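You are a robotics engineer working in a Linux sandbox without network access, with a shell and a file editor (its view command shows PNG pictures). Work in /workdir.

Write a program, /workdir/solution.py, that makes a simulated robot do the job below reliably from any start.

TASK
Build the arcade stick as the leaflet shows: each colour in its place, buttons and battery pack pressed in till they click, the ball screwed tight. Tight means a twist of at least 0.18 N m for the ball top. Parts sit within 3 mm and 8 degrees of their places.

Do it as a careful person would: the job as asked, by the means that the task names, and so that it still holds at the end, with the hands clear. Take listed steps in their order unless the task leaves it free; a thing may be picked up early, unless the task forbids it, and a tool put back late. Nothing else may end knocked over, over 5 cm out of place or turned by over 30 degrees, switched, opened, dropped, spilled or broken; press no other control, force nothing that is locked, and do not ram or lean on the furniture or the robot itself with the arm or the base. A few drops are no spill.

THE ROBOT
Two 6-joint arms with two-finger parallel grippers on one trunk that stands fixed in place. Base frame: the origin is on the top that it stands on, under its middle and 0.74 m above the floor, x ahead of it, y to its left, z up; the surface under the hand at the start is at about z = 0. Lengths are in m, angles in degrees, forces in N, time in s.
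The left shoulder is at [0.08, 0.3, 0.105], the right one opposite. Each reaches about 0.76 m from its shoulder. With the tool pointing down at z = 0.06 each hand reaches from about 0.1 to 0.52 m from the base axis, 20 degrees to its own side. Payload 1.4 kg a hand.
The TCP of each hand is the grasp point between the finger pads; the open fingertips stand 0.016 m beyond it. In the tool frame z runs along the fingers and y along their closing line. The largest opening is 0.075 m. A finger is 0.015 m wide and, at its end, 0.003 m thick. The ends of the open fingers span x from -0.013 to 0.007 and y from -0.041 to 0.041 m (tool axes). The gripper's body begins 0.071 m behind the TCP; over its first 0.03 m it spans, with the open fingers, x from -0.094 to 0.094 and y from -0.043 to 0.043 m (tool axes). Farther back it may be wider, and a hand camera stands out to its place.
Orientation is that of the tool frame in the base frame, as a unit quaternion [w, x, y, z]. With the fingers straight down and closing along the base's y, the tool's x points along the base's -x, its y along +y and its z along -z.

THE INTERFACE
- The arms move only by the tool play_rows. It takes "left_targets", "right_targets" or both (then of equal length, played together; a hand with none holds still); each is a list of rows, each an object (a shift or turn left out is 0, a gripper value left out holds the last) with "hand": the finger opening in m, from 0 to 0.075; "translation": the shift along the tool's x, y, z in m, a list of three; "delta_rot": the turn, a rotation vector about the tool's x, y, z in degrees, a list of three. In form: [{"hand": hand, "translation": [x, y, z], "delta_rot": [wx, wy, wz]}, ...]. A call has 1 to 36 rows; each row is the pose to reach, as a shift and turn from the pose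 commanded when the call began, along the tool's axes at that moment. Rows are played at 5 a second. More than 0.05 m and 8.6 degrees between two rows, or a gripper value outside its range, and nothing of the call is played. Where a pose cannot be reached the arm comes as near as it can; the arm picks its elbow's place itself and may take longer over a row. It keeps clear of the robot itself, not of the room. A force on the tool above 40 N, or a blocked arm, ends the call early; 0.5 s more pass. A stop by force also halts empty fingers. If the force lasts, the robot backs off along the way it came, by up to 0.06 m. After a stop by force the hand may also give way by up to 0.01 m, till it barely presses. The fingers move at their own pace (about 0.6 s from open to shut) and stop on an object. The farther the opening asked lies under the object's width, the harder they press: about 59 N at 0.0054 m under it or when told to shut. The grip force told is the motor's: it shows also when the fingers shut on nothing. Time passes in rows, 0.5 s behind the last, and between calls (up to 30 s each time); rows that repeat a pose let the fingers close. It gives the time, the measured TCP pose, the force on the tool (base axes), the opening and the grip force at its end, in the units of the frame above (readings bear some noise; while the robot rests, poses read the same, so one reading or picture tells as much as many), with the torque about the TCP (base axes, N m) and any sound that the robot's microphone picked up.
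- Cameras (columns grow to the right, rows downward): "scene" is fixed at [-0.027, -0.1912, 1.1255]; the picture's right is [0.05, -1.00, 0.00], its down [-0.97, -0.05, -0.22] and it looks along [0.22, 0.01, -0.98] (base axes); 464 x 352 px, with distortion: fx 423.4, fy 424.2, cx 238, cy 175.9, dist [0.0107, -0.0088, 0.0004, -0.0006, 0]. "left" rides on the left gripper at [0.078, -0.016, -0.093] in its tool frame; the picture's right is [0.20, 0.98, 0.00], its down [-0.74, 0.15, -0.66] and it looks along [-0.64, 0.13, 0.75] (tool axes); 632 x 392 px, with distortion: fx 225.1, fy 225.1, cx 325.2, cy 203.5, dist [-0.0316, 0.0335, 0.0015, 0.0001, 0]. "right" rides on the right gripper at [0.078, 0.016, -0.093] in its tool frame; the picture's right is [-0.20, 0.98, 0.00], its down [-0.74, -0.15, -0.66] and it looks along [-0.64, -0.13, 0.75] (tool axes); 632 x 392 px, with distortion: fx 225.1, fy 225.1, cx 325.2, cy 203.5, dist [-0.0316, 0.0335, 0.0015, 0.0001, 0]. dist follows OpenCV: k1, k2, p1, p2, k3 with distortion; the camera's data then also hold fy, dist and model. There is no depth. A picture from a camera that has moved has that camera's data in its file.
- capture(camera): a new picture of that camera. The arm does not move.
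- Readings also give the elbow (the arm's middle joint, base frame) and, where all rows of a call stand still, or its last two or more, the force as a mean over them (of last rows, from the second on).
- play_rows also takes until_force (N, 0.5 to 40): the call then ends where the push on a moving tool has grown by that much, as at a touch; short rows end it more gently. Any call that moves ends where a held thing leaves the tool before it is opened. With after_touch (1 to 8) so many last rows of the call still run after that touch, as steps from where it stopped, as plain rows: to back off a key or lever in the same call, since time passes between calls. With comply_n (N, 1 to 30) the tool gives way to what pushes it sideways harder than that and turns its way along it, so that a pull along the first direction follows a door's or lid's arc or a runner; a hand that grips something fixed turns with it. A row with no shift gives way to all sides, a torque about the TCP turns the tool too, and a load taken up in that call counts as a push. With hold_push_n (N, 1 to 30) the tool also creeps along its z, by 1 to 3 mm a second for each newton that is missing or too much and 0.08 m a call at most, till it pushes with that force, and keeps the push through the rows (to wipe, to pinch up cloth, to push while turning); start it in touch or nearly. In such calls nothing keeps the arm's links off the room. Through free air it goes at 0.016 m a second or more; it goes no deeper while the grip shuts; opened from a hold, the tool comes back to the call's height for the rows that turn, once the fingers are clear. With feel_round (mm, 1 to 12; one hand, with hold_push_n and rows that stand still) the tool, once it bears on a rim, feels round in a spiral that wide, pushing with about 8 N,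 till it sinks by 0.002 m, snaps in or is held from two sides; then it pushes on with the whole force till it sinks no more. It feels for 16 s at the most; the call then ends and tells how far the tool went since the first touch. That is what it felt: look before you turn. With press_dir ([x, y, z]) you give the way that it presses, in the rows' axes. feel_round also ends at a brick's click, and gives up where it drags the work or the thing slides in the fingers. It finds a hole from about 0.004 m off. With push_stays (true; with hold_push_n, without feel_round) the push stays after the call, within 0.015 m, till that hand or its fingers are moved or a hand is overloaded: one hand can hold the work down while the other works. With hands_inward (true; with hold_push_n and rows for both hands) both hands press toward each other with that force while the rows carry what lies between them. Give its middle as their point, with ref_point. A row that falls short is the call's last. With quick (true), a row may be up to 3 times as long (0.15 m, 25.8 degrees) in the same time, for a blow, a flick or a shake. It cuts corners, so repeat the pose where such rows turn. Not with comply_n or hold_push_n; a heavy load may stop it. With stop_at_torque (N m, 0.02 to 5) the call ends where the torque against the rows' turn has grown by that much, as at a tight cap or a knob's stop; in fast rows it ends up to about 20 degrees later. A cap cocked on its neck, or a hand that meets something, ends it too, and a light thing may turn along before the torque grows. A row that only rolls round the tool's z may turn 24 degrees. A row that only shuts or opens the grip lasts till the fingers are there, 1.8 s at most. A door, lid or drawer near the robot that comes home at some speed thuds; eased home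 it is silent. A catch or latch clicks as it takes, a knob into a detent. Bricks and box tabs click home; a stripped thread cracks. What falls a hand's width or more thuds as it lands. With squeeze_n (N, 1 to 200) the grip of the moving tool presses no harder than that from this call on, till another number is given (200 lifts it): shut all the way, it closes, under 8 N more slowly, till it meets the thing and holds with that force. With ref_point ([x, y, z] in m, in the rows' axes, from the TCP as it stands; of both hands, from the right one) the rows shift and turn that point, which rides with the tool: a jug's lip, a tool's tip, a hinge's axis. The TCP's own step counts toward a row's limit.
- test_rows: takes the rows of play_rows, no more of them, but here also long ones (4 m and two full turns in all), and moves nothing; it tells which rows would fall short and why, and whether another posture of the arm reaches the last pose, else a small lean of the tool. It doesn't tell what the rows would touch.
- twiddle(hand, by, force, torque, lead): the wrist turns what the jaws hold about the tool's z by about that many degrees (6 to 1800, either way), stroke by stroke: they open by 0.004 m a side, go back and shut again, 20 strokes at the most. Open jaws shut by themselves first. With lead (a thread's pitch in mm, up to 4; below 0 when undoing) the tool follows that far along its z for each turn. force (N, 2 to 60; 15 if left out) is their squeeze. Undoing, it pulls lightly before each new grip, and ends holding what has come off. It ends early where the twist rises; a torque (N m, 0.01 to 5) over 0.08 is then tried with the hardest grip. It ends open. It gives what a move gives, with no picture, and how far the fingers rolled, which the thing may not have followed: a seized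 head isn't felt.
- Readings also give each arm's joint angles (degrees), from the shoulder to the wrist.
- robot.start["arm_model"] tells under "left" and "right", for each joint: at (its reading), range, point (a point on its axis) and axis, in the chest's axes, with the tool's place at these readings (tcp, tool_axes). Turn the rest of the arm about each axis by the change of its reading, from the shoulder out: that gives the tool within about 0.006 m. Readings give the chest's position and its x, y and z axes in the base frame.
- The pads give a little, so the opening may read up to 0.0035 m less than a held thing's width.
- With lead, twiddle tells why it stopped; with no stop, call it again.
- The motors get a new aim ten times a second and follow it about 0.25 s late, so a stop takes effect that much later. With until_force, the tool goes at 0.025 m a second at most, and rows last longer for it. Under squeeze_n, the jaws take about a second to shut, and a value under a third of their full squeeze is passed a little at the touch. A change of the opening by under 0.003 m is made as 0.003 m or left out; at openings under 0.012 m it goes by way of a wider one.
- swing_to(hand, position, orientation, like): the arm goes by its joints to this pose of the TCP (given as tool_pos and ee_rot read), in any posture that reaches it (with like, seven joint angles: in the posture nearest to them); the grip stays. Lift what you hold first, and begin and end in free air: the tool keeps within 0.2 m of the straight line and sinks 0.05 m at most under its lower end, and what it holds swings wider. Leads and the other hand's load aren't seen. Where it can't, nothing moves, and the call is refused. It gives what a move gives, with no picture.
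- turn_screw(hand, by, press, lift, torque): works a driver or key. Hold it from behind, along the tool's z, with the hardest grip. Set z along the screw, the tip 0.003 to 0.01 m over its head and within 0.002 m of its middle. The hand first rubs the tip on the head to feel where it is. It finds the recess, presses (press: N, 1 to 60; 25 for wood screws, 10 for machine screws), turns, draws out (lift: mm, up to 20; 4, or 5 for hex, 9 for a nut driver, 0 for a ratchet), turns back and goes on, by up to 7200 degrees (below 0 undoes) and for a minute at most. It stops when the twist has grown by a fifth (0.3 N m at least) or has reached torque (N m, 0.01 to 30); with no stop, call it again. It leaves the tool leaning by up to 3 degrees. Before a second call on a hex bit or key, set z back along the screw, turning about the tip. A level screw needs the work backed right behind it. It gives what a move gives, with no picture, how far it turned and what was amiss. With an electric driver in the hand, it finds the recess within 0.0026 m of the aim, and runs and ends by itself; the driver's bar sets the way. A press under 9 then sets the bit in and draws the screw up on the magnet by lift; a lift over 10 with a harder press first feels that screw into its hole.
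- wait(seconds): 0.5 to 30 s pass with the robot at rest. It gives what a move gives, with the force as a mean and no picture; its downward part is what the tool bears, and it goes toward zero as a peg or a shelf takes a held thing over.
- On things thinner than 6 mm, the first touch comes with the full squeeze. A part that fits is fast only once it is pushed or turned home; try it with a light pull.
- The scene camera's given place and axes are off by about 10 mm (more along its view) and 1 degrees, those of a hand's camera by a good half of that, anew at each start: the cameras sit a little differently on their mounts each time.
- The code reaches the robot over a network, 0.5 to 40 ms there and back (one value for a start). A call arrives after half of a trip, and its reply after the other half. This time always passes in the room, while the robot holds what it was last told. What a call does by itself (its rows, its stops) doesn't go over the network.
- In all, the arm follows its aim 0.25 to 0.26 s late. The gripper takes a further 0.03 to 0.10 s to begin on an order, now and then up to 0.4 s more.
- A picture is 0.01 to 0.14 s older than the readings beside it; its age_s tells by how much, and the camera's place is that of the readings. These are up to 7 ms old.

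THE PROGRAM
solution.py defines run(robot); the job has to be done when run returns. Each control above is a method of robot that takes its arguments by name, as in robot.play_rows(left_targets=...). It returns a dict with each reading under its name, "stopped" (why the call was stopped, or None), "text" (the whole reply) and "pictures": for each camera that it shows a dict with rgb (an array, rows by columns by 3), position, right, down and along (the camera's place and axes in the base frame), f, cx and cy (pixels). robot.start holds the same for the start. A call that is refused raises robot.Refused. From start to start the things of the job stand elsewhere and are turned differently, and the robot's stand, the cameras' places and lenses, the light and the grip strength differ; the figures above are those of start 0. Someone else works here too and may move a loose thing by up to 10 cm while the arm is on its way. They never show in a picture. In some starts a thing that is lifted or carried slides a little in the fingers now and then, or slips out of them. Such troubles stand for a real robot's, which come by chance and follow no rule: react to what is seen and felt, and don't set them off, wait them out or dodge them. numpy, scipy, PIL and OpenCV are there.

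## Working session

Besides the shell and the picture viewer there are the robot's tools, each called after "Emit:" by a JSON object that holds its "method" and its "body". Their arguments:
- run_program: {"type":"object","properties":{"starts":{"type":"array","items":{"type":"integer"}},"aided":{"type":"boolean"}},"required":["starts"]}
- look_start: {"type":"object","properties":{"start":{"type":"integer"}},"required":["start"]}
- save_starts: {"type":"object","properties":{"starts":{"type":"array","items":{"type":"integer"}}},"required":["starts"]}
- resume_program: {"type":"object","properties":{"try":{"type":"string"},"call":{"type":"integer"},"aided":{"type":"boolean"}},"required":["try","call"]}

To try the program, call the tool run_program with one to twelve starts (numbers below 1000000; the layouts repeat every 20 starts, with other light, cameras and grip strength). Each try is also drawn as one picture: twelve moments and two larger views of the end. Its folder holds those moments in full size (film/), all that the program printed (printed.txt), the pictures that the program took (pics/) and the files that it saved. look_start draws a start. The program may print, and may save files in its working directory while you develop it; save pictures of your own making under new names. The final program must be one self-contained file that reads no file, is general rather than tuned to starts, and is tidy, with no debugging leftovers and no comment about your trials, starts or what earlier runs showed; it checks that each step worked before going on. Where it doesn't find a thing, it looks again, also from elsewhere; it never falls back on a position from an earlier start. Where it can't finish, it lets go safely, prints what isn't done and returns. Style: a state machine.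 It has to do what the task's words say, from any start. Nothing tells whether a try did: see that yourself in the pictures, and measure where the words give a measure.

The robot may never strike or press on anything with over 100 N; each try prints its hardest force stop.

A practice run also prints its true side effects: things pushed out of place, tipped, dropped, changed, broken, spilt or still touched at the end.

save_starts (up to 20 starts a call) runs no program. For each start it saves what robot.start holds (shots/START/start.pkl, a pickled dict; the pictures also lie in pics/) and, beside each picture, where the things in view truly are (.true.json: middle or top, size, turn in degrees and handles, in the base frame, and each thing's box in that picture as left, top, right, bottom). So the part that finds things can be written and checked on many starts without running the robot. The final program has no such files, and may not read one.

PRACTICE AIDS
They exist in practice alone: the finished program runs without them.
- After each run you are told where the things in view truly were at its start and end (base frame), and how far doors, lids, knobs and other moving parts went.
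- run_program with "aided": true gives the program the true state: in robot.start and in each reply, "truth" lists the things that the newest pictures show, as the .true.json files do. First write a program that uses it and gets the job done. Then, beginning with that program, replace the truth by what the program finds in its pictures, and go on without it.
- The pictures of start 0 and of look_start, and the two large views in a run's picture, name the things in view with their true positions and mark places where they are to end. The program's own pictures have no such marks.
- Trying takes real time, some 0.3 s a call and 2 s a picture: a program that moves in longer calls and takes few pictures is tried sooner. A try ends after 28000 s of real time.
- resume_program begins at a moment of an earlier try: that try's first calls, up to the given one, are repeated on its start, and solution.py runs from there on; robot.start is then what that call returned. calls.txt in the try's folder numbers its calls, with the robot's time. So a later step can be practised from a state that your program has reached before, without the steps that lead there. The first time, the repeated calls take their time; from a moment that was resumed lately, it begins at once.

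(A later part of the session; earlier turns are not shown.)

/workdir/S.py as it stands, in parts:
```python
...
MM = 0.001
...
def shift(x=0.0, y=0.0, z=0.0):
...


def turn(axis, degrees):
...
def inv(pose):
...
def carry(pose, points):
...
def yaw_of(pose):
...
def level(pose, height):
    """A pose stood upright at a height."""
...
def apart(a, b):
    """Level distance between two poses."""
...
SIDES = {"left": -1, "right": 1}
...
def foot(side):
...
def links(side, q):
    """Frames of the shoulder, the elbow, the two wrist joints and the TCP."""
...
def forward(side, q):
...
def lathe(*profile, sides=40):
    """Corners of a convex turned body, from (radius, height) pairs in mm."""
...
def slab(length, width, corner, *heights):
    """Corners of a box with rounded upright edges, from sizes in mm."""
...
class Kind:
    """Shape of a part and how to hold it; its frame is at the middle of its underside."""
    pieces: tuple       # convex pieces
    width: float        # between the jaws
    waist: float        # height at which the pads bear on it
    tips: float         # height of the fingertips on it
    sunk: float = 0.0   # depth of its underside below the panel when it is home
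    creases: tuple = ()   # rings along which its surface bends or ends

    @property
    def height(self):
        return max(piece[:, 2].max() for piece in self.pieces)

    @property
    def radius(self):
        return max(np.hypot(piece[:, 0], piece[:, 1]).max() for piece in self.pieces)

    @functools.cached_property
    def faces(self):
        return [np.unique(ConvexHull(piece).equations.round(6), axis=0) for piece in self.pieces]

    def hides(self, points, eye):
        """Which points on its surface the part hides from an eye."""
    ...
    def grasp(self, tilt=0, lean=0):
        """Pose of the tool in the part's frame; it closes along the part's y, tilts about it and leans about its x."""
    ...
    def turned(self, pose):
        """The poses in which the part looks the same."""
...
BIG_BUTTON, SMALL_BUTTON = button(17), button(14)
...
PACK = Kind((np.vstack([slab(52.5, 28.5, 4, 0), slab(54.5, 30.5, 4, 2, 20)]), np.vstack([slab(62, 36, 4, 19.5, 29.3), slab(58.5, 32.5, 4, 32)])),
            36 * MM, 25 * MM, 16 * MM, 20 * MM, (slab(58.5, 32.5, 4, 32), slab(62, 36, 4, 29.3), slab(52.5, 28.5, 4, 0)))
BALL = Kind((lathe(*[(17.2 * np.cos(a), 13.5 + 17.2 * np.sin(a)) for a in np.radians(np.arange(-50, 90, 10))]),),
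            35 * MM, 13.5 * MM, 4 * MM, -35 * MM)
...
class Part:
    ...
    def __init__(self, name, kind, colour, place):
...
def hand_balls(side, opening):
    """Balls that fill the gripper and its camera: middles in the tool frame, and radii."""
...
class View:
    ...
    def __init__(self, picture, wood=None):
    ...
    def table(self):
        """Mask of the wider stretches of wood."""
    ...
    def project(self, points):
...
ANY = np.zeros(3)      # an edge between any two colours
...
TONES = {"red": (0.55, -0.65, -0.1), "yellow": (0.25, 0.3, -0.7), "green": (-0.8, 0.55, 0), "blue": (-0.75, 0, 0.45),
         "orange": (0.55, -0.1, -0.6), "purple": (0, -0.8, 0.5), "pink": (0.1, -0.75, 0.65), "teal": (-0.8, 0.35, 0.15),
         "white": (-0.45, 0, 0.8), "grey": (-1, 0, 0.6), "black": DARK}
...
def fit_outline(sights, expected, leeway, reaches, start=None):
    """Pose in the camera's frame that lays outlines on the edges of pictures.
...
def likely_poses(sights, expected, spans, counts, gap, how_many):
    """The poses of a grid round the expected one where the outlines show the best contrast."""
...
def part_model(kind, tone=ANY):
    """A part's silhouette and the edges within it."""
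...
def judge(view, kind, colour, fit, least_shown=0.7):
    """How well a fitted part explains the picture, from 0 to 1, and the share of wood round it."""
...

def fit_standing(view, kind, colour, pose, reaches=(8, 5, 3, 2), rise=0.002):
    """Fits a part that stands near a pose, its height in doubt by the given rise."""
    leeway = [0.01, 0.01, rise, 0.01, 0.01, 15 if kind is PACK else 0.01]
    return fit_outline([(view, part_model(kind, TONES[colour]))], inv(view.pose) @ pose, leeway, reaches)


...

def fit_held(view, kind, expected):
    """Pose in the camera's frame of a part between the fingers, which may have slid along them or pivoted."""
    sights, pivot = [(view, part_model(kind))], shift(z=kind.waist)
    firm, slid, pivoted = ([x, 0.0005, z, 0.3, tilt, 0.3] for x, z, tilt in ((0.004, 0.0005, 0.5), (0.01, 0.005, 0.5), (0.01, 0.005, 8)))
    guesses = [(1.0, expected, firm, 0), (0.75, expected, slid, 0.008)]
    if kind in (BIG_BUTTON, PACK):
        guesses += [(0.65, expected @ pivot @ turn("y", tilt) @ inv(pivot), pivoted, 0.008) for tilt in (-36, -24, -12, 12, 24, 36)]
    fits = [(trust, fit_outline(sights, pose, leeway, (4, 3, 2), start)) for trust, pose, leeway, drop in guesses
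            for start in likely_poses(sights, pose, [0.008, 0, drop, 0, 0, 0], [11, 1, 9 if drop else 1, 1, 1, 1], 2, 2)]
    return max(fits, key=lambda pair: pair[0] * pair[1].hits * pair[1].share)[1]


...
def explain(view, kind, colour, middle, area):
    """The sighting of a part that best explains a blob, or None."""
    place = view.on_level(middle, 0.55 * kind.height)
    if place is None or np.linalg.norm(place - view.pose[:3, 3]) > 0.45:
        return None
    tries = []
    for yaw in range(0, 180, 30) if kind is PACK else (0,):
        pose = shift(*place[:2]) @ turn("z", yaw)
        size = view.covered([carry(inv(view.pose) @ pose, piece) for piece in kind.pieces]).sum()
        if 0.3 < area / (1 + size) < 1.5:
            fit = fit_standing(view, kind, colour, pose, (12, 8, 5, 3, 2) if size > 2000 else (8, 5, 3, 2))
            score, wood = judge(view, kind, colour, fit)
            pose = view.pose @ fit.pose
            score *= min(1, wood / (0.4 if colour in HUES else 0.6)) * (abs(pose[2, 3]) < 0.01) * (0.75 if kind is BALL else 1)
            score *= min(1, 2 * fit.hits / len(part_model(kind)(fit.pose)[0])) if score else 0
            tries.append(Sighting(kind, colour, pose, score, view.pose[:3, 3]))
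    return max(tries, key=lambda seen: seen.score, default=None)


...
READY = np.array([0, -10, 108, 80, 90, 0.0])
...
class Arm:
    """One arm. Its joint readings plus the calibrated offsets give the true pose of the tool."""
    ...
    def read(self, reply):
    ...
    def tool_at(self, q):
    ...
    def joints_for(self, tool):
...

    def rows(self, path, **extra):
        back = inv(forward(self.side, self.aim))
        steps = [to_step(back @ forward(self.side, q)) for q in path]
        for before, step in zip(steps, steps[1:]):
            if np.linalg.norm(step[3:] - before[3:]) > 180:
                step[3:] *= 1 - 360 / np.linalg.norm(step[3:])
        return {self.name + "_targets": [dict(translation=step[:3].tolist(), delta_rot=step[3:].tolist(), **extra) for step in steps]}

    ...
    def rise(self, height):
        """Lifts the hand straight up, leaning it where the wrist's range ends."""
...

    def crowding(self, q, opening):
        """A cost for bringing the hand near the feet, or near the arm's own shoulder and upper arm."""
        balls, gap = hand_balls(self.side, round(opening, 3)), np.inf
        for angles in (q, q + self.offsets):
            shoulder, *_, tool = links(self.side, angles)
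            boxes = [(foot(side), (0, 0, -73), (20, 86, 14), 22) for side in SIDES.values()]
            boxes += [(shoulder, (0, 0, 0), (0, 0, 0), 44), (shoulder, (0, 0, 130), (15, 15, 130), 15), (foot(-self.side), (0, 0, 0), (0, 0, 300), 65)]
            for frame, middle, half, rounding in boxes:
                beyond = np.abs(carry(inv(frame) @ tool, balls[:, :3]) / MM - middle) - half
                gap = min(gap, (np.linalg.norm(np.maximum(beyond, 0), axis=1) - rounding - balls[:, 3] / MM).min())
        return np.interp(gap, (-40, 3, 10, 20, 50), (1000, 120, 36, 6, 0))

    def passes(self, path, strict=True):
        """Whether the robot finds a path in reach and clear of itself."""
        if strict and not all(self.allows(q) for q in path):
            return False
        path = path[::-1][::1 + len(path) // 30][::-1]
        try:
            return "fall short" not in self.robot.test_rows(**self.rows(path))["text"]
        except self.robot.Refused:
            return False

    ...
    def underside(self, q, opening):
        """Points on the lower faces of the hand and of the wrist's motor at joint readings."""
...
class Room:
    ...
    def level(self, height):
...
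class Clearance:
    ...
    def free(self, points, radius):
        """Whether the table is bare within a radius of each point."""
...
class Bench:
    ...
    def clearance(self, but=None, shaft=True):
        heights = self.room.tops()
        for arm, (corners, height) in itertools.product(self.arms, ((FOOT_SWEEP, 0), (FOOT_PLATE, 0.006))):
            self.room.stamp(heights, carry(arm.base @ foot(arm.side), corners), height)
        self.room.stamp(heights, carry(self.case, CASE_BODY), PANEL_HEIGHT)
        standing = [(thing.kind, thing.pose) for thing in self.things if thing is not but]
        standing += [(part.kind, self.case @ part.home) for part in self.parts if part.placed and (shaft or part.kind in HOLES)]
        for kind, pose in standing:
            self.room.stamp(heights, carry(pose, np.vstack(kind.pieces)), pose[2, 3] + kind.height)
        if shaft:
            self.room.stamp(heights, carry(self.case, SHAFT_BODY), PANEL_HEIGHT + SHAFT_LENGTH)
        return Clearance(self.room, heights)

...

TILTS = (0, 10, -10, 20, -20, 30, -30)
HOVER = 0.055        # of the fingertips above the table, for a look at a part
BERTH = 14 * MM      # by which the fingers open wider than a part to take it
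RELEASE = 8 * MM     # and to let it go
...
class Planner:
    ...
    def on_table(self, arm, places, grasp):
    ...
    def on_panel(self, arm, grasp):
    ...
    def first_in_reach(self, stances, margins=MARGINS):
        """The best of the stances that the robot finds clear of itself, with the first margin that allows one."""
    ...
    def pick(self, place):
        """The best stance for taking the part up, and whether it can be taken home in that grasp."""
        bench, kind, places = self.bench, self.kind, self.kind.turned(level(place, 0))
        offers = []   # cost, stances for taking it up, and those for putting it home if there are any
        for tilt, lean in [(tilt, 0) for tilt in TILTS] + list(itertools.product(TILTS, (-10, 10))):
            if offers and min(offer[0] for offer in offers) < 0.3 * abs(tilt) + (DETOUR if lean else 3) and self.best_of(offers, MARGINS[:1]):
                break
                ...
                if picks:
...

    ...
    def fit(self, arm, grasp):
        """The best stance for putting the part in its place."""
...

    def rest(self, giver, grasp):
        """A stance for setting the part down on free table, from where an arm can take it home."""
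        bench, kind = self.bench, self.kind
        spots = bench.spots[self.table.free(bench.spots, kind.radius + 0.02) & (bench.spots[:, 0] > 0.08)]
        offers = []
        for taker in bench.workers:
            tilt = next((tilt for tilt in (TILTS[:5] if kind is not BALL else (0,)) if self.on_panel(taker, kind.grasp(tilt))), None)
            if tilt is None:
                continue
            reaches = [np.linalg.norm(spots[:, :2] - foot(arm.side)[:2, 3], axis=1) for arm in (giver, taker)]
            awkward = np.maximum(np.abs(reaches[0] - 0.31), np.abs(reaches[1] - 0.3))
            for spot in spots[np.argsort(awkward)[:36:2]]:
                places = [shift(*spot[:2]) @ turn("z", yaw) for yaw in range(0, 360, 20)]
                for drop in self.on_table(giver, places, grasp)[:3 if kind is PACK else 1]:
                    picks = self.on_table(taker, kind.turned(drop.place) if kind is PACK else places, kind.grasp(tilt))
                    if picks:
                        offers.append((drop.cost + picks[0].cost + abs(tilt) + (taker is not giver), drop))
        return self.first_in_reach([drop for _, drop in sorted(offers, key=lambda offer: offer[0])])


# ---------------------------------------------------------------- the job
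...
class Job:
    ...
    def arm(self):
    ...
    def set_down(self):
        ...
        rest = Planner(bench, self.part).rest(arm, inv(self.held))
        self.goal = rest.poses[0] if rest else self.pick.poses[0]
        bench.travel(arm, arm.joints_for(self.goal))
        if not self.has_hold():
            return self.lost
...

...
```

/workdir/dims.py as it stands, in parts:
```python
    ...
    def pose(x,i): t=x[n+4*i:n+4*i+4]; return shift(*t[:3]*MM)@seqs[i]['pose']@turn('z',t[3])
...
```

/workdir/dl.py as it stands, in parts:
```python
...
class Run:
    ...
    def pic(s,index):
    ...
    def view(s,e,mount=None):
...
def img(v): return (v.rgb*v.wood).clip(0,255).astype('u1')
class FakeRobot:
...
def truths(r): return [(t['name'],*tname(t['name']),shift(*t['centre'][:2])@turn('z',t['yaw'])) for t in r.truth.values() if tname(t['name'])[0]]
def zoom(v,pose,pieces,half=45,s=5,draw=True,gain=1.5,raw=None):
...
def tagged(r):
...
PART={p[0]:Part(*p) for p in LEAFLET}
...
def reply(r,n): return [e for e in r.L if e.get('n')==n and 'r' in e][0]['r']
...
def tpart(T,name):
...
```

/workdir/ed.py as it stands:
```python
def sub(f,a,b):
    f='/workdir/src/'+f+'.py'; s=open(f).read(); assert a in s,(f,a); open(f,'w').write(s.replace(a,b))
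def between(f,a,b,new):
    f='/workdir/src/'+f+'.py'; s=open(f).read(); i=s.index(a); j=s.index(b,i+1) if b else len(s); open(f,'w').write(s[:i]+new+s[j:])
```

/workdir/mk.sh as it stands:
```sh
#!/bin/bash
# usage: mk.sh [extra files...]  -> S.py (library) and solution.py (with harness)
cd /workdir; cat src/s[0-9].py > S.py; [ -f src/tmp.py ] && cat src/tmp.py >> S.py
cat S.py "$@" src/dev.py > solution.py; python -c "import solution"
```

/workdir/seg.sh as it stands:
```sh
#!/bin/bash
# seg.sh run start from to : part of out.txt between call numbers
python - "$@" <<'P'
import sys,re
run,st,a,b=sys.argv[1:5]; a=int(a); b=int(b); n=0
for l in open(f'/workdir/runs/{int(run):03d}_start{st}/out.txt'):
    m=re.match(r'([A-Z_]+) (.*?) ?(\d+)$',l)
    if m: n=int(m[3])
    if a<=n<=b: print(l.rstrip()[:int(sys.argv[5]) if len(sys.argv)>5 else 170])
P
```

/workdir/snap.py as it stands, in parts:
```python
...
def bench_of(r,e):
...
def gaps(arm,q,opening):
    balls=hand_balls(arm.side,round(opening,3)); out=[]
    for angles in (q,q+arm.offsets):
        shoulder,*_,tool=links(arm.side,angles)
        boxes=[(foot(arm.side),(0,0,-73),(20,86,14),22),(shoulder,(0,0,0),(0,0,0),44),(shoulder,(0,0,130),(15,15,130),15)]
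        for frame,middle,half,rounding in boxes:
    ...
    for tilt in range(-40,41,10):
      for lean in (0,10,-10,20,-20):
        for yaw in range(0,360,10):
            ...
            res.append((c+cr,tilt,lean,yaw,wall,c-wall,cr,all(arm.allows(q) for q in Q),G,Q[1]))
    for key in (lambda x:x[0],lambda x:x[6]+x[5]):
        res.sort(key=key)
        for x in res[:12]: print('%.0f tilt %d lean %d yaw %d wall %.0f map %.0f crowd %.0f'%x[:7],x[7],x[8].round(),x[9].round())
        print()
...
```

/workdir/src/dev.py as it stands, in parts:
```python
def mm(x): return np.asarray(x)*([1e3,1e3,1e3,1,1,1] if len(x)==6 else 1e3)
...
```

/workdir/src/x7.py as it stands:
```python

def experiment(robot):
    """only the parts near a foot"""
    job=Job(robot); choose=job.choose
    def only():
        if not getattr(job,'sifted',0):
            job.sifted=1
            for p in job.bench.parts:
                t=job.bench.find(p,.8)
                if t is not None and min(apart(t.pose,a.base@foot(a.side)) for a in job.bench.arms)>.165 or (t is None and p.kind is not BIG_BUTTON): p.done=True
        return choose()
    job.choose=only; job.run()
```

```bash
cd /workdir && cat > t.py <<'P'
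from snap import *
for run,st in ((19,51),(19,42)):
    r=Run(run,st); S=[e for e in r.L if e['call']=='snap']; e=S[1]
    b,me,part=bench_of(r,e); c=r.truth[('arcade stick case',)]
    print(st,'case err',mm(b.case[:2,3]-c['centre'][:2]),yaw_of(b.case)-c['yaw'],'at',c['centre'])
    for a in b.arms: print(' ',a.name,mm(a.base[:3,3]),a.offsets)
    for n,col,k,p in truths(r):
        m=[t for t in b.things if t.kind is k and t.colour==col]
        if m: t=min(m,key=lambda t:apart(t.pose,p)); print('   ',n[:12],mm(p[:2,3]),mm(t.pose[:3,3]-p[:3,3]))
P
python t.py; grep -E "^cal|overview" runs/019_start51/out.txt
```

```text
51 case err [-7.01  3.43] -0.10514020337704721 at [0.256, -0.024, 0.044]
  left [ 9.65  0.06 -0.72] [ 0.74 -0.05  0.07  3.69  2.77 -2.01]
  right [ 5.13  4.8  -1.58] [-0.52 -0.23  0.67  2.84 -0.92 -1.7 ]
    dust cover [336. 194.] [-4.56  4.74  0.62]
    lever sleeve [368. 258.] [-5.    6.25 -1.59]
    red arcade b [ 243. -233.] [-9.3   3.83 -1.1 ]
    green arcade [ 265. -304.] [-9.41  5.73 -2.69]
    blue arcade  [204. 182.] [-5.83  3.42  0.04]
    orange arcad [ 156. -331.] [-10.46   2.46  -2.58]
    white arcade [262. 263.] [-3.92  5.65  1.43]
    purple arcad [263. 189.] [-5.69  5.47 -0.83]
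    pink arcade  [ 101. -126.] [-6.48  1.13  2.38]
    small black  [ 301. -227.] [-9.05  4.35  0.07]
    small black  [ 320. -314.] [-9.49  4.27 -1.67]
    battery pack [ 385. -285.] [-9.38  5.03 -2.57]
    ball top [417. 198.] [-3.35  4.02 -2.98]
42 case err [-43.84  -8.7 ] -0.9588342332952777 at [0.282, -0.144, 0.044]
  left [-23.71  -6.53  -0.26] [1.19 0.54 0.35 3.48 1.66 0.23]
  right [-50.04  -3.29  -0.12] [-0.96 -0.05 -0.16 -0.23  0.76 -0.03]
    dust cover [340.  85.] [-38.17  -6.76  -0.02]
    lever sleeve [310. 139.] [-40.51  -8.65  -0.99]
    red arcade b [ 249. -337.] [-51.82 -10.56  -3.21]
    yellow arcad [153. 148.] [-40.64  -4.93  -1.61]
    green arcade [ 256. -414.] [-53.91 -11.74  -1.5 ]
    blue arcade  [99.  8.] [-41.57  -4.71  -1.26]
    orange arcad [ 241. -129.] [-184.68 -295.7     0.85]
    white arcade [238. 136.] [-39.93  -7.02  -0.6 ]
    purple arcad [255.  62.] [-42.48 -10.06  -1.23]
    small black  [ 393. -345.] [-51.29 -12.97  -0.95]
    small black  [ 313. -451.] [-54.35 -13.24  -1.03]
    battery pack [ 384. -421.] [-52.94 -13.85  -0.94]
    ball top [425. 126.] [-38.31  -9.08  -3.04]
    pink arcade  [ 237. -261.] [-161.86 -107.38    1.1 ]
overview [252.19 -19.92] -78.9 360 0.95
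overview [252.21 -19.93] -78.9 371 0.98
overview [252.21 -19.9 ] -78.9 371 0.98
cal left 4 [ 9.65  0.06 -0.72] [ 0.74 -0.05  0.07  3.69  2.77 -2.01]
overview [252.19 -19.91] -78.9 370 0.98
cal right 4 [ 5.13  4.8  -1.58] [-0.52 -0.23  0.67  2.84 -0.92 -1.7 ]
```

```bash
cd /workdir && cat > t.py <<'P'
from snap import *
ims=[]
for run,st in ((19,51),(19,42)):
    r=Run(run,st); S=[e for e in r.L if e['call']=='snap']; e=S[1]
    b,me,part=bench_of(r,e); a=b.arms[1]
    L=[x for x in r.looks if x['h']=='right' and x['who'] in('approach',)]
    x=L[0]; v=r.view(x); im=(img(v)/255.)**(1/1.8)*255; im=np.ascontiguousarray(im.astype('u1')[...,::-1])
    F=a.base@foot(1)
    for pts,col in ((slab(72,200,4,0)+[0,0,-.105+.005],(0,255,255)),(lathe((38,0))+[0,0,-.105+.02],(0,255,0)),(lathe((38,0))+[0,0,-.105+.06],(0,255,0))):
        px=v.project(carry(F,pts)); cv2.polylines(im,[np.round(px).astype(np.int32)],True,col,1)
    ims.append(im)
cv2.imwrite('v/a.png',np.hstack(ims))
P
python t.py
```

```text
(no output)
```

View /workdir/v/a.png

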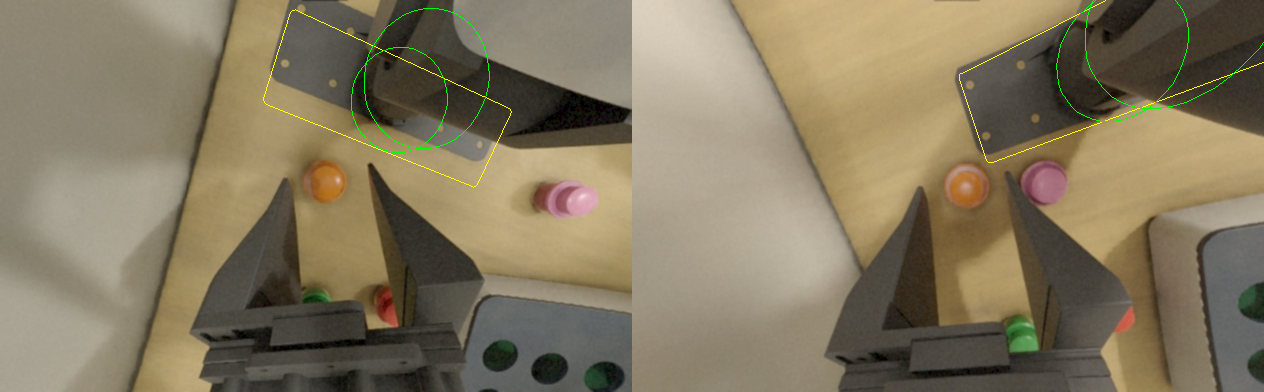

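```bash
cd /workdir && python - <<'P'
from ed import *
between('s4','    def crowding(self, q, opening):','    def passes(self','''    def crowding(self, q, opening):
        """A cost for bringing the hand near the feet, or near the arm's own shoulder and upper arm."""
        shoulder, *_, read = links(self.side, q)
        skewed = shift(*read[:3, 3] - self.tool_at(q)[:3, 3]) @ self.tool_at(q)
        balls = hand_balls(self.side, round(opening, 3))
        middles, radii = np.vstack([carry(read, balls[:, :3]), carry(skewed, balls[:, :3])]), np.tile(balls[:, 3], 2)
        boxes = [(foot(side), (0, 0, -73), (20, 86, 14), 22) for side in SIDES.values()]
        boxes += [(shoulder, (0, 0, 0), (0, 0, 0), 44), (shoulder, (0, 0, 130), (15, 15, 130), 15), (foot(-self.side), (0, 0, 0), (0, 0, 300), 65)]
        gaps = [np.linalg.norm(np.maximum(np.abs(carry(inv(frame), middles) / MM - middle) - half, 0), axis=1) - rounding - radii / MM
                for frame, middle, half, rounding in boxes]
        return np.interp(np.min(gaps), (-40, 3, 10, 20, 50), (1000, 120, 36, 6, 0))

''')
sub('s4','''    def rows(self, path''','''    @property
    def foot(self):
        """Pose of the arm's foot, as the hand finds it when it is near."""
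        return shift(*(self.tool_at(READY) - forward(self.side, READY))[:3, 3]) @ foot(self.side)

    def rows(self, path''')
sub('s6','carry(arm.base @ foot(arm.side), corners)','carry(arm.foot, corners)')
P
sed -i 's/a.base@foot(a.side)/a.foot/' src/x7.py; ./mk.sh src/x7.py; python - <<'P'
import re
s=open('/workdir/snap.py').read()
s=s.replace("""    for angles in (q,q+arm.offsets):
        shoulder,*_,tool=links(arm.side,angles)
""","""    shoulder,*_,read=links(arm.side,q)
    for tool in (read,shift(*read[:3, 3] - arm.tool_at(q)[:3, 3]) @ arm.tool_at(q)):
""").replace("(0,10,-10,20,-20)","(0,10,-10,17,-17)").replace("res[:12]","res[:8]").replace("for key in (lambda x:x[0],lambda x:x[6]+x[5]):","for key in (lambda x:x[0],lambda x:x[0]+3*abs(x[2])):")
open('/workdir/snap.py','w').write(s)
P
python snap.py 19 51 2;  python snap.py 19 42 1; python snap.py 19 42 6
```

```text
[(85, 'yellow button'), (158, 'orange button'), (171, 'orange button'), (174, 'orange button'), (186, 'orange button'), (189, 'orange button'), (201, 'orange button'), (204, 'orange button'), (210, 'orange button'), (222, 'orange button'), (225, 'orange button'), (228, 'orange button'), (240, 'orange button'), (243, 'orange button')]
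place [ 142.5  -327.41    0.  ] base [ 5.13  4.8  -1.58] [-0.52 -0.23  0.67  2.84 -0.92 -1.7 ] walls [(-1, np.float64(0.7150000000000001)), (1, np.float64(0.42999999999999994))] true [[0.156, -0.331, 0.014]]
22 tilt 0 lean -17 yaw 310 wall 0 map 0 crowd 22 True [23. 15. 25. 25. 18. 29.] [-13. -20. 147.  59. 104.  40.]
27 tilt 20 lean 17 yaw 30 wall 0 map 2 crowd 25 True [29. 14. 22. 28. 15. 29.] [ -6.  -1. 141.  63.  90. -38.]
28 tilt 40 lean -17 yaw 340 wall 0 map 23 crowd 6 True [28. 26. 21. 29. 31. 25.] [-13.  20. 132.  67.  99.  18.]
36 tilt 10 lean 17 yaw 30 wall 0 map 0 crowd 36 True [30. 10. 24. 29. 11. 26.] [-12. -10. 144.  62.  86. -43.]
37 tilt 30 lean 17 yaw 20 wall 0 map 18 crowd 19 True [31. 17. 16. 30. 21. 23.] [ -6.   9. 136.  65.  91. -30.]
41 tilt 10 lean -17 yaw 320 wall 13 map 3 crowd 25 True [27. 14. 22. 27. 14. 22.] [-14. -10. 144.  60. 102.  30.]
43 tilt 40 lean -10 yaw 340 wall 0 map 22 crowd 20 True [30. 22. 15. 30. 27. 20.] [-16.  19. 131.  67.  96.  11.]
44 tilt 0 lean -17 yaw 320 wall 0 map 0 crowd 43 True [23. 11. 21. 27.  9. 20.] [ -8. -21. 148.  59. 105.  34.]

43 tilt 40 lean -10 yaw 340 wall 0 map 22 crowd 20 True [30. 22. 15. 30. 27. 20.] [-16.  19. 131.  67.  96.  11.]
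22 tilt 0 lean -17 yaw 310 wall 0 map 0 crowd 22 True [23. 15. 25. 25. 18. 29.] [-13. -20. 147.  59. 104.  40.]
27 tilt 20 lean 17 yaw 30 wall 0 map 2 crowd 25 True [29. 14. 22. 28. 15. 29.] [ -6.  -1. 141.  63.  90. -38.]
28 tilt 40 lean -17 yaw 340 wall 0 map 23 crowd 6 True [28. 26. 21. 29. 31. 25.] [-13.  20. 132.  67.  99.  18.]
54 tilt 20 lean 10 yaw 40 wall 0 map 1 crowd 52 True [28.  9. 16. 27. 10. 23.] [  5.  -6. 144.  61.  95. -35.]
56 tilt 30 lean 10 yaw 40 wall 0 map 25 crowd 30 True [27. 12. 13. 26. 13. 22.] [ 10.   4. 141.  63.  98. -30.]
36 tilt 10 lean 17 yaw 30 wall 0 map 0 crowd 36 True [30. 10. 24. 29. 11. 26.] [-12. -10. 144.  62.  86. -43.]
37 tilt 30 lean 17 yaw 20 wall 0 map 18 crowd 19 True [31. 17. 16. 30. 21. 23.] [ -6.   9. 136.  65.  91. -30.]

[(71, 'orange button'), (83, 'orange button'), (94, 'orange button'), (105, 'orange button'), (115, 'orange button'), (120, 'orange button'), (160, 'pink button'), (187, 'pink button')]
place [  56.32 -424.7     0.85] base [-50.04  -3.29  -0.12] [-0.96 -0.05 -0.16 -0.23  0.76 -0.03] walls [(-1, np.float64(0.4460249999999906)), (1, np.float64(0.5449999999999999))] true [[0.241, -0.129, 0.046]]
74 tilt 30 lean -10 yaw 340 wall 0 map 20 crowd 55 True [ 8. 12. 10.  9. 10.  9.] [-39.   9. 135.  62. 107. -13.]
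82 tilt 40 lean -10 yaw 340 wall 0 map 20 crowd 62 True [ 8. 28. 15.  8. 27. 14.] [-38.  20. 130.  67. 109.  -9.]
96 tilt 30 lean 0 yaw 350 wall 0 map 9 crowd 88 True [ 6. 33. 27.  6. 31. 25.] [-39.   9. 135.  63. 104. -27.]
109 tilt 40 lean 0 yaw 350 wall 0 map 20 crowd 89 True [ 6. 43. 29.  6. 42. 28.] [-37.  19. 130.  68. 107. -22.]
118 tilt 20 lean 0 yaw 350 wall 22 map 11 crowd 85 True [ 6. 25. 25.  6. 23. 23.] [-43.  -2. 139.  60. 100. -32.]
124 tilt 30 lean -10 yaw 350 wall 0 map 20 crowd 104 True [ 4. 12.  8.  4. 10.  7.] [-34.   6. 138.  61. 110. -18.]
124 tilt 40 lean -17 yaw 330 wall 53 map 21 crowd 51 True [ 9. 26. 15.  9. 25. 15.] [-41.  22. 128.  69. 110.   1.]
125 tilt 40 lean -17 yaw 340 wall 0 map 25 crowd 100 True [ 5. 17.  9.  5. 16.  9.] [-36.  20. 131.  66. 113.  -3.]

96 tilt 30 lean 0 yaw 350 wall 0 map 9 crowd 88 True [ 6. 33. 27.  6. 31. 25.] [-39.   9. 135.  63. 104. -27.]
74 tilt 30 lean -10 yaw 340 wall 0 map 20 crowd 55 True [ 8. 12. 10.  9. 10.  9.] [-39.   9. 135.  62. 107. -13.]
109 tilt 40 lean 0 yaw 350 wall 0 map 20 crowd 89 True [ 6. 43. 29.  6. 42. 28.] [-37.  19. 130.  68. 107. -22.]
82 tilt 40 lean -10 yaw 340 wall 0 map 20 crowd 62 True [ 8. 28. 15.  8. 27. 14.] [-38.  20. 130.  67. 109.  -9.]
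118 tilt 20 lean 0 yaw 350 wall 22 map 11 crowd 85 True [ 6. 25. 25.  6. 23. 23.] [-43.  -2. 139.  60. 100. -32.]
147 tilt 40 lean 0 yaw 340 wall 90 map 19 crowd 37 True [10. 45. 26. 10. 44. 25.] [-42.  22. 127.  70. 104. -18.]
124 tilt 30 lean -10 yaw 350 wall 0 map 20 crowd 104 True [ 4. 12.  8.  4. 10.  7.] [-34.   6. 138.  61. 110. -18.]
156 tilt 10 lean 0 yaw 350 wall 56 map 19 crowd 80 True [ 6. 22. 26.  7. 19. 24.] [-48. -12. 144.  57.  95. -38.]

[(71, 'orange button'), (83, 'orange button'), (94, 'orange button'), (105, 'orange button'), (115, 'orange button'), (120, 'orange button'), (160, 'pink button'), (187, 'pink button')]
place [  73.82 -368.32    1.2 ] base [-50.04  -3.29  -0.12] [-0.96 -0.05 -0.16 -0.23  0.76 -0.03] walls [(-1, np.float64(0.44500000000000006)), (1, np.float64(0.5449999999999999))] true [[0.237, -0.261, 0.047]]
46 tilt 20 lean 17 yaw 0 wall 0 map 10 crowd 36 True [13. 10. 17. 14. 10. 15.] [-33.   1. 140.  66.  87. -37.]
49 tilt 30 lean 17 yaw 0 wall 0 map 17 crowd 32 True [12. 11. 19. 12. 12. 17.] [-28.  11. 136.  68.  90. -33.]
55 tilt 30 lean 17 yaw 350 wall 0 map 19 crowd 36 True [10. 15. 12. 10. 15. 10.] [-34.  11. 135.  68.  88. -29.]
71 tilt 40 lean 17 yaw 0 wall 0 map 36 crowd 35 True [11. 10. 20. 11. 11. 18.] [-24.  20. 133.  71.  93. -29.]
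76 tilt 40 lean 17 yaw 350 wall 0 map 25 crowd 50 True [ 9. 13. 14.  9. 14. 13.] [-30.  21. 131.  71.  90. -27.]
77 tilt 30 lean 10 yaw 10 wall 0 map 23 crowd 55 True [ 9.  8. 13.  9.  8. 11.] [-18.   7. 139.  66.  96. -30.]
83 tilt 30 lean 17 yaw 10 wall 0 map 17 crowd 65 True [ 8.  9. 23.  8.  9. 23.] [-22.   9. 137.  68.  93. -36.]
83 tilt 40 lean 10 yaw 0 wall 0 map 36 crowd 47 True [13. 14. 11. 13. 14.  9.] [-21.  18. 134.  69.  96. -23.]

46 tilt 20 lean 17 yaw 0 wall 0 map 10 crowd 36 True [13. 10. 17. 14. 10. 15.] [-33.   1. 140.  66.  87. -37.]
49 tilt 30 lean 17 yaw 0 wall 0 map 17 crowd 32 True [12. 11. 19. 12. 12. 17.] [-28.  11. 136.  68.  90. -33.]
55 tilt 30 lean 17 yaw 350 wall 0 map 19 crowd 36 True [10. 15. 12. 10. 15. 10.] [-34.  11. 135.  68.  88. -29.]
77 tilt 30 lean 10 yaw 10 wall 0 map 23 crowd 55 True [ 9.  8. 13.  9.  8. 11.] [-18.   7. 139.  66.  96. -30.]
83 tilt 40 lean 10 yaw 0 wall 0 map 36 crowd 47 True [13. 14. 11. 13. 14.  9.] [-21.  18. 134.  69.  96. -23.]
119 tilt 40 lean 0 yaw 330 wall 0 map 22 crowd 96 True [ 6. 20.  6.  5. 19.  5.] [-35.  20. 131.  70.  93.  -5.]
71 tilt 40 lean 17 yaw 0 wall 0 map 36 crowd 35 True [11. 10. 20. 11. 11. 18.] [-24.  20. 133.  71.  93. -29.]
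96 tilt 40 lean 10 yaw 10 wall 0 map 39 crowd 57 True [ 8. 12. 15.  8. 12. 13.] [-15.  17. 135.  68.  98. -26.]
```

```bash
cd /workdir && ./seg.sh 19 42 60 200 200 | grep -vE "held|case|press|insert|align" | head -90
```

```text
SURVEY  65
ONLY  71
THINK orange button 71
orange button: no way to take it
!! FAILED no way to take it
THINK orange button 83
  plan right True tilt 30 lean 0 cost 98.1 yaw -10 [-39.   9. 135.  63. 104. -27.] [  56.32 -424.7 ]
APPROACH  88
   locate [0.32 0.27 0.31] [69, 56, 67] [-2.27 -2.4  -0.01]
orange button: not made out
!! FAILED not made out
THINK orange button 91
SEARCH  91
THINK orange button 94
  plan right True tilt 30 lean 0 cost 96.1 yaw -10 [-39.   9. 134.  63. 104. -27.] [  57.16 -424.78]
APPROACH  99
   locate [0.34 0.35 0.05] [75, 70, 49] [-3.73 -2.01 -0.  ]
orange button: not made out
!! FAILED not made out
THINK orange button 102
SEARCH  102
THINK orange button 105
  plan right True tilt 30 lean 0 cost 108.1 yaw -10 [-39.   9. 135.  63. 104. -27.] [  56.85 -424.7 ]
APPROACH  109
   locate [0.33 0.42 0.09] [74, 79, 42] [-1.04  1.18  0.01]
STRADDLE  112
   locate [0.29 0.13 0.18] [64, 45, 48] [-2.16 -1.84  0.  ]
orange button: gone from under the hand
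!! FAILED gone from under the hand
RETREAT  114
THINK orange button 115
orange button: no way to take it
!! FAILED no way to take it
THINK orange button 120
  plan right True tilt 30 lean 0 cost 119.7 yaw -10 [-39.   9. 135.  63. 104. -27.] [  56.54 -424.75]
APPROACH  124
   locate [0.31 0.38 0.09] [71, 74, 45] [-0.87  1.69 -0.  ]
STRADDLE  127
   locate [0.32 0.35 0.33] [71, 71, 59] [-0.77 -4.19 -0.01]
   table 4.8 push 17.6
TAKE  131
   locate [0.38 0.22 0.2 ] [73, 58, 47] [-1.26  2.05  0.  ]
   take [ 0.69 -1.01 -0.05  0.13 -0.14  0.03]
   opening 32.9
BRING  140
ALIGN  145
INSERT  148
LET_GO  149
PRESS  151
   [158 play_rows] heard: snap
ONLY  160
THINK pink button 160
  plan right False tilt 31 lean 10 cost 79.1 yaw 10 [-18.   7. 139.  66.  96. -30.] [  73.82 -368.32]
APPROACH  167
   locate [0.71 0.06 0.16] [123, 28, 39] [ 1.14 -0.25  0.01]
STRADDLE  171
   locate [0.71 0.33 0.33] [123, 54, 57] [ 0.6  -0.19  0.03]
   table 4.1 push 15.7
TAKE  175
   locate [0.6  0.32 0.36] [105, 51, 63] [ 0.23  0.54 -0.03]
   take [ 0.58  0.08  0.13  0.14 -0.16 -0.13]
   opening 32.2
SET_DOWN  179
pink button: set down for a new grasp
!! FAILED set down for a new grasp
THINK pink button 187
  plan right True tilt 0 lean 0 cost 0.8 yaw 50 [75. 37. 81. 63. 89. 25.] [97.2  71.46]
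APPROACH  189
   locate [0.42 0.09 0.01] [69, 26, 28] [13.45  6.87  0.03]
STRADDLE  192
   locate [0.41 0.29 0.26] [67, 48, 43] [-0.28 -0.6   0.03]
   table 7.6 push 9.6
TAKE  196
   locate [0.87 0.27 0.31] [142, 40, 50] [-1.53  1.34  0.01]
   take [ 0.48  1.29  0.66 -0.19  0.03 -0.14]
   opening 32.9
```

```bash
cd /workdir && cat > t.py <<'P'
from snap import *
r=Run(19,42); tagged(r)
for e in r.L:
    if 'r' in e and 176<=e['n']<=197:
        t=tpart(e['r'].get('truth') or [],'pink button'); rr=e['r']
        if 'right_tool_pos' in rr: print(e['n'],e['call'],mm(rr['right_tool_pos']),rr['right_opening'],rr['right_ft_force'],t and (t['centre'],t['tilt']))
ims=[]
for e in r.looks:
    if e['n'] in range(88,200) and e['who'] in('approach','straddle','take'):
        v=r.view(e); t=tpart(e['truth'],e['part']); 
        S=[s for s in r.L if s['call']=='snap' and s['n']<e['n']][-1]
        ims.append(zoom(v,inv(v.pose)@S['place'],BIG_BUTTON.pieces,half=40,s=3,draw=False)); 
ims=ims[:2]+ims[5:]
cv2.imwrite('v/a.png',np.vstack([np.hstack((ims+[ims[0]*0]*9)[i:i+5]) for i in (0,5)]))
P
python t.py
```

```text
176 play_rows [ 127.2 -362.2   27.4] 0.0476 [2.2, -0.9, -0.7] ([0.128, -0.361, 0.014], 0)
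178 play_rows [ 125.1 -362.    27.5] 0.0322 [0.1, -0.9, -0.3] ([0.128, -0.36, 0.015], 0)
179 play_rows [ 126.  -361.4   72.1] 0.0322 [-0.6, -0.2, -1.9] ([0.129, -0.36, 0.059], 0)
182 play_rows [141.8  72.4  72.5] 0.0322 [0.6, 0.5, 1.5] ([0.143, 0.073, 0.055], 2)
183 play_rows [142.6  73.6  40.1] 0.0322 [0.3, 0.1, 7.2] ([0.144, 0.073, 0.023], 2)
184 play_rows [142.3  74.1  39.7] 0.0322 [-0.3, 0.5, 14.4] ([0.144, 0.074, 0.024], 2)
185 play_rows [141.5  73.7  41.5] 0.0322 [0.5, -0.3, 1.7] ([0.144, 0.074, 0.024], 2)
186 play_rows [141.1  74.4  43.9] 0.0483 [-0.6, -0.3, 2.4] ([0.149, 0.079, 0.014], 0)
187 play_rows [141.5  73.6  67.2] 0.0483 [0.0, -0.6, -1.6] ([0.149, 0.079, 0.014], 0)
191 play_rows [137.   73.8  68.9] 0.0483 [-0.3, 1.7, 1.1] ([0.149, 0.079, 0.014], 0)
193 play_rows [150.5  78.9  50.8] 0.0483 [-1.4, -3.1, 0.0] ([0.149, 0.079, 0.014], 0)
195 play_rows [151.6  82.4  52.5] 0.0483 [-0.4, -0.3, -0.6] ([0.149, 0.079, 0.014], 0)
196 play_rows [150.5  81.8  23.2] 0.0483 [2.5, 2.6, 9.6] ([0.149, 0.079, 0.014], 0)
197 play_rows [148.   74.1  27.7] 0.0483 [-0.1, 2.2, -1.0] ([0.149, 0.079, 0.014], 0)
```

```bash
cd /workdir && cat > t2.py <<'P'
from snap import *
r=Run(19,42)
for n in (176,184):
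    rr=reply(r,n); a=Arm(FakeRobot(42),'right'); a.read(rr); U=a.underside(a.q,.032); print(a.q); i=np.argsort(U[:,2]); print(mm(U[i][(mm(U[i])[:,2]<50)&(np.linalg.norm(U[i]-a.tool[:3,3],axis=1)>.05)]).round())
print([(t['name'][:6],t['centre'],t.get('yaw')) for t in reply(r,184)['truth']])
P
python t2.py; grep -iE "moved|pushed|side|out of place|hardest" runs/019_start42/printed.txt | head
```

```text
[-17.92   4.93 137.63  68.86  95.78 -29.79]
[[ 184. -381.   22.]
 [ 249. -392.   23.]
 [ 181. -368.   24.]
 [ 223. -387.   25.]
 [ 204. -384.   25.]
 [ 244. -367.   28.]
 [ 201. -365.   29.]
 [ 219. -362.   30.]
 [ 175. -337.   30.]
 [ 240. -342.   33.]
 [ 173. -325.   33.]
 [ 210. -391.   33.]
 [ 190. -388.   34.]
 [ 231. -398.   34.]
 [ 195. -334.   35.]
 [ 213. -331.   36.]
 [ 187. -369.   37.]
 [ 235. -317.   37.]
 [ 205. -366.   38.]
 [ 192. -316.   38.]
 [ 226. -373.   39.]
 [ 208. -306.   40.]
 [ 196. -395.   41.]
 [ 176. -392.   42.]
 [ 230. -292.   42.]
 [ 181. -339.   43.]
 [ 221. -348.   43.]
 [ 199. -335.   44.]
 [ 212. -403.   45.]
 [ 173. -374.   46.]
 [ 191. -370.   46.]
 [ 178. -320.   47.]
 [ 217. -323.   48.]
 [ 194. -310.   49.]
 [ 208. -378.   49.]
 [ 182. -400.   50.]]
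[59.64 37.92 85.18 65.77 58.11 53.88]
[[257.  23.  33.]
 [194.  46.  33.]
 [233.  33.  36.]
 [194.  59.  36.]
 [215.  39.  36.]
 [257.  49.  38.]
 [214.  58.  40.]
 [232.  58.  40.]
 [194.  90.  41.]
 [257.  74.  43.]
 [194. 103.  44.]
 [218.  31.  44.]
 [238.  21.  44.]
 [200.  38.  45.]
 [214.  90.  45.]
 [232.  90.  46.]
 [256. 100.  47.]
 [200.  56.  48.]
 [218.  56.  49.]
 [214. 108.  49.]
 [238.  46.  49.]]
[('arcade', [0.282, -0.144, 0.044], -94.0), ('dust c', [0.34, 0.085, 0.004], -63.0), ('lever ', [0.31, 0.139, 0.011], -61.0), ('red ar', [0.249, -0.337, 0.014], -99.0), ('yellow', [0.153, 0.148, 0.014], -60.0), ('green ', [0.256, -0.414, 0.014], -107.0), ('blue a', [0.099, 0.008, 0.014], -97.0), ('orange', [0.241, -0.129, 0.046], 75.0), ('white ', [0.238, 0.136, 0.014], -126.0), ('purple', [0.254, 0.059, 0.014], -92.0), ('pink a', [0.144, 0.074, 0.024], -105.0), ('small ', [0.393, -0.345, 0.014], -69.0), ('batter', [0.384, -0.421, 0.016], -83.0), ('ball t', [0.425, 0.126, 0.016], -100.0), ('folded', [0.286, 0.312, 0.01], -91.0), ('folded', [0.294, 0.32, 0.031], -89.0)]
```

View /workdir/v/a.png

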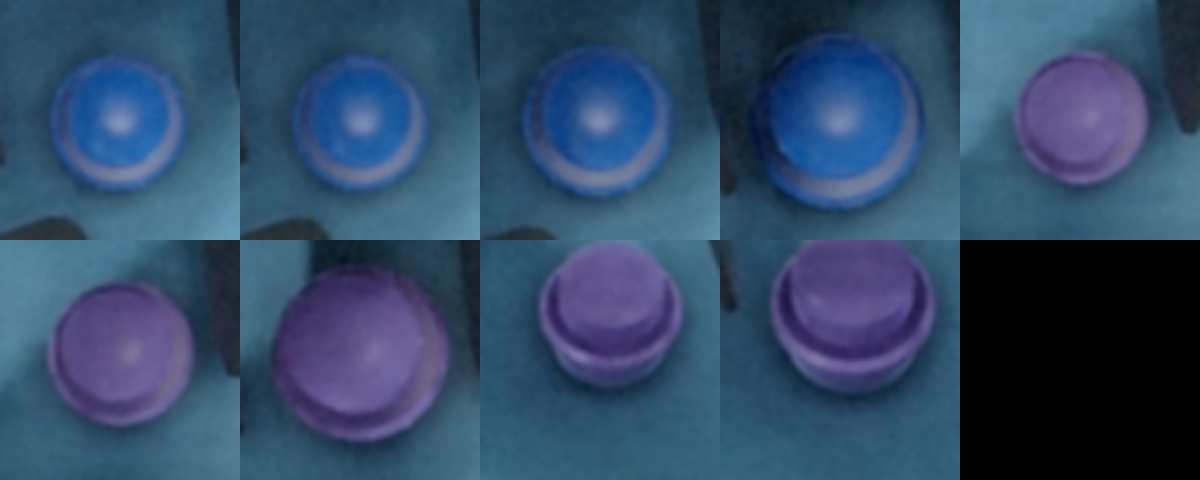

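```bash
cd /workdir && cat > t.py <<'P'
from snap import *
import S as SS
def loc(view,kind,colour,place,span,tone):
    count=1+2*round(span/(2*MM))
    model=part_model(kind,tone)
    starts=likely_poses([(view,model)],inv(view.pose)@place,[span,span,0,0,0,16],[count,count,1,1,1,9 if kind is PACK else 1],2.5,3)
    leeway=[0.01,0.01,1e-4,0.01,0.01,15 if kind is PACK else 0.01]
    fits=[fit_outline([(view,model)],s,leeway,(4,3,2)) for s in starts]
    sc=[judge(view,kind,colour,f,.25)[0] for f in fits]; b=max(range(3),key=lambda i:sc[i]*fits[i].hits)
    return '%.2f %.2f %3d'%(sc[b],fits[b].share,fits[b].hits),mm((view.pose@fits[b].pose-place)[:2,3]).round(1)
r=Run(19,42); tagged(r)
for e in r.looks:
    if e['n'] in range(88,200) and e['who'] in('approach','straddle','take'):
        v=r.view(e); v.__init__(r.pic(e['index']),e['wood']); v.pose=e['pose']; v.hidden=r.view(e).hidden
        S=[s for s in r.L if s['call']=='snap' and s['n']<e['n']][-1]; p=PART[e['part']]; pl=level(S['place'],0)
        print(e['n'],e['part'],*loc(v,p.kind,p.colour,pl,.014,TONES[p.colour]),'|',*loc(v,p.kind,p.colour,pl,.014,ANY))
P
python t.py
```

```text
91 orange button 0.30 0.37  65 [-1.9 -2.6] | 0.67 0.80 140 [0.1 0.3]
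102 orange button 0.35 0.40  69 [2.3 1.9] | 0.72 0.82 143 [-0.8  0.2]
112 orange button 0.41 0.44  77 [-1.2  1.6] | 0.77 0.83 144 [-0.5  0.2]
114 orange button 0.37 0.39  67 [-0.5  1.4] | 0.76 0.80 138 [0.2 0.3]
127 orange button 0.38 0.43  74 [-0.9  1.8] | 0.70 0.79 137 [-0.   0.1]
129 orange button 0.36 0.42  73 [-1.6 -2.5] | 0.64 0.70 121 [0.6 0.3]
137 orange button 0.36 0.39  67 [-1.6 -2. ] | 0.71 0.71 122 [0.3 0.5]
171 pink button 0.71 0.71 124 [ 1.2 -0.2] | 0.79 0.79 137 [ 1.  -0.4]
173 pink button 0.72 0.72 126 [ 1.8 -0.4] | 0.81 0.81 141 [ 1.7 -0.5]
177 pink button 0.68 0.68 117 [2.  0.2] | 0.65 0.65 113 [2.1 0.3]
192 pink button 0.43 0.43  71 [13.4  6.9] | 0.53 0.53  86 [13.3  7. ]
194 pink button 0.49 0.49  80 [15.   8.7] | 0.61 0.61 100 [15.2  8.7]
```

```bash
cd /workdir && python - <<'P'
from ed import *
sub('s4','(-40, 3, 10, 20, 50), (1000, 120, 36, 6, 0))','(-40, 3, 8, 14, 25, 50), (1000, 120, 50, 14, 3, 0))')
between('s3','def fit_standing(','def fit_held(','''def fit_standing(view, kind, model, expected, reaches, rise):
    """Fits a part that stands near a pose in the camera's frame, its height in doubt by the given rise."""
    return fit_outline([(view, model)], expected, [0.01, 0.01, rise, 0.01, 0.01, 15 if kind is PACK else 0.01], reaches)


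def locate(view, kind, colour, place, span):
    """Pose of a part that stands within a span of a place and at its height, or None."""
    count, fits = 1 + 2 * round(span / (2 * MM)), []
    for model in (part_model(kind, TONES[colour]), part_model(kind)):
        starts = likely_poses([(view, model)], inv(view.pose) @ place, [span, span, 0, 0, 0, 16],
                              [count, count, 1, 1, 1, 9 if kind is PACK else 1], 2.5, 3)
        fits += [fit_standing(view, kind, model, start, (4, 3, 2), 1e-4) for start in starts]
    scores = [judge(view, kind, colour, fit, 0.25)[0] for fit in fits]
    best = max(range(len(fits)), key=lambda index: scores[index] * fits[index].hits)
    print("   locate", np.round(scores, 2), [fit.hits for fit in fits], mm((view.pose @ fits[best].pose - place)[:3, 3]))  #D
    return level(view.pose @ fits[best].pose, place[2, 3]) if scores[best] > 0.35 else None


''')
sub('s3','fit = fit_standing(view, kind, colour, pose, (12, 8, 5, 3, 2) if size > 2000 else (8, 5, 3, 2))',
 'reaches = (12, 8, 5, 3, 2) if size > 2000 else (8, 5, 3, 2)\n            fit = fit_standing(view, kind, part_model(kind, TONES[colour]), inv(view.pose) @ pose, reaches, 2 * MM)')
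sub('s7','itertools.product(TILTS, (-10, 10))','itertools.product(TILTS, LEANS)')
sub('s7','TILTS = (0, 10, -10, 20, -20, 30, -30)\n','TILTS = (0, 10, -10, 20, -20, 30, -30)\nLEANS = (10, -10, 17, -17)\n')
between('s7','    def rest(self, giver, grasp):',None,'') if False else None
s=open('src/s7.py').read(); i=s.index('    def rest(self, giver, grasp):')
s=s[:i]+'''    def rest(self, giver, grasp):
        """A stance for setting the part down on free table, from where an arm can take it home."""
        bench, kind = self.bench, self.kind
        spots = bench.spots[self.table.free(bench.spots, kind.radius + 0.02) & (bench.spots[:, 0] > 0.08)][::2]
        tries, offers = [], []
        for taker in bench.workers:
            tilt = next((tilt for tilt in (TILTS[:5] if kind is not BALL else (0,)) if self.on_panel(taker, kind.grasp(tilt))), None)
            reaches = [np.linalg.norm(spots[:, :2] - arm.foot[:2, 3], axis=1) for arm in (giver, taker)]
            awkward = np.maximum(np.abs(reaches[0] - 0.31), np.abs(reaches[1] - 0.3))
            tries += [(how, taker, tilt, spot) for how, spot in zip(awkward, spots) if tilt is not None]
        for how, taker, tilt, spot in sorted(tries, key=lambda entry: entry[0])[:150]:
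            places = [shift(*spot[:2]) @ turn("z", yaw) for yaw in range(0, 360, 20)]
            for drop in self.on_table(giver, places, grasp)[:3 if kind is PACK else 1]:
                picks = self.on_table(taker, kind.turned(drop.place) if kind is PACK else places, kind.grasp(tilt))
                if picks:
                    offers.append((drop.cost + picks[0].cost + abs(tilt) / 2 + 30 * how + (taker is not giver), drop))
            if sum(cost < 12 for cost, _ in offers) > 7:
                break
        return self.first_in_reach([drop for _, drop in sorted(offers, key=lambda offer: offer[0])])
'''
open('src/s7.py','w').write(s)
sub('s8','''        self.goal = rest.poses[0] if rest else self.pick.poses[0]
''','''        self.goal = rest.poses[0] if rest else self.pick.poses[0]
        print("  rest", rest and (round(rest.cost, 1), mm(rest.place[:2, 3]), arm.joints_for(self.goal).round()))  #D
''')
P
grep -n "fit_standing" *.py src/*.py | grep -v "^S.py\|^solution.py"; ./mk.sh src/x7.py; cat ed.py
```

```text
src/s3.py:373:def fit_standing(view, kind, model, expected, reaches, rise):
src/s3.py:384:        fits += [fit_standing(view, kind, model, start, (4, 3, 2), 1e-4) for start in starts]
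src/s3.py:446:            fit = fit_standing(view, kind, part_model(kind, TONES[colour]), inv(view.pose) @ pose, reaches, 2 * MM)
src/x3.py:31:        v=a.look(); f=fit_standing(v,kind,part.colour,place); p=v.pose@f.pose; print('  seen',mm(p[:3,3]-place[:3,3]),f.hits,round(f.share,2)); place=level(p,p[2,3])
def sub(f,a,b):
    f='/workdir/src/'+f+'.py'; s=open(f).read(); assert a in s,(f,a); open(f,'w').write(s.replace(a,b))
def between(f,a,b,new):
    f='/workdir/src/'+f+'.py'; s=open(f).read(); i=s.index(a); j=s.index(b,i+1) if b else len(s); open(f,'w').write(s[:i]+new+s[j:])
```

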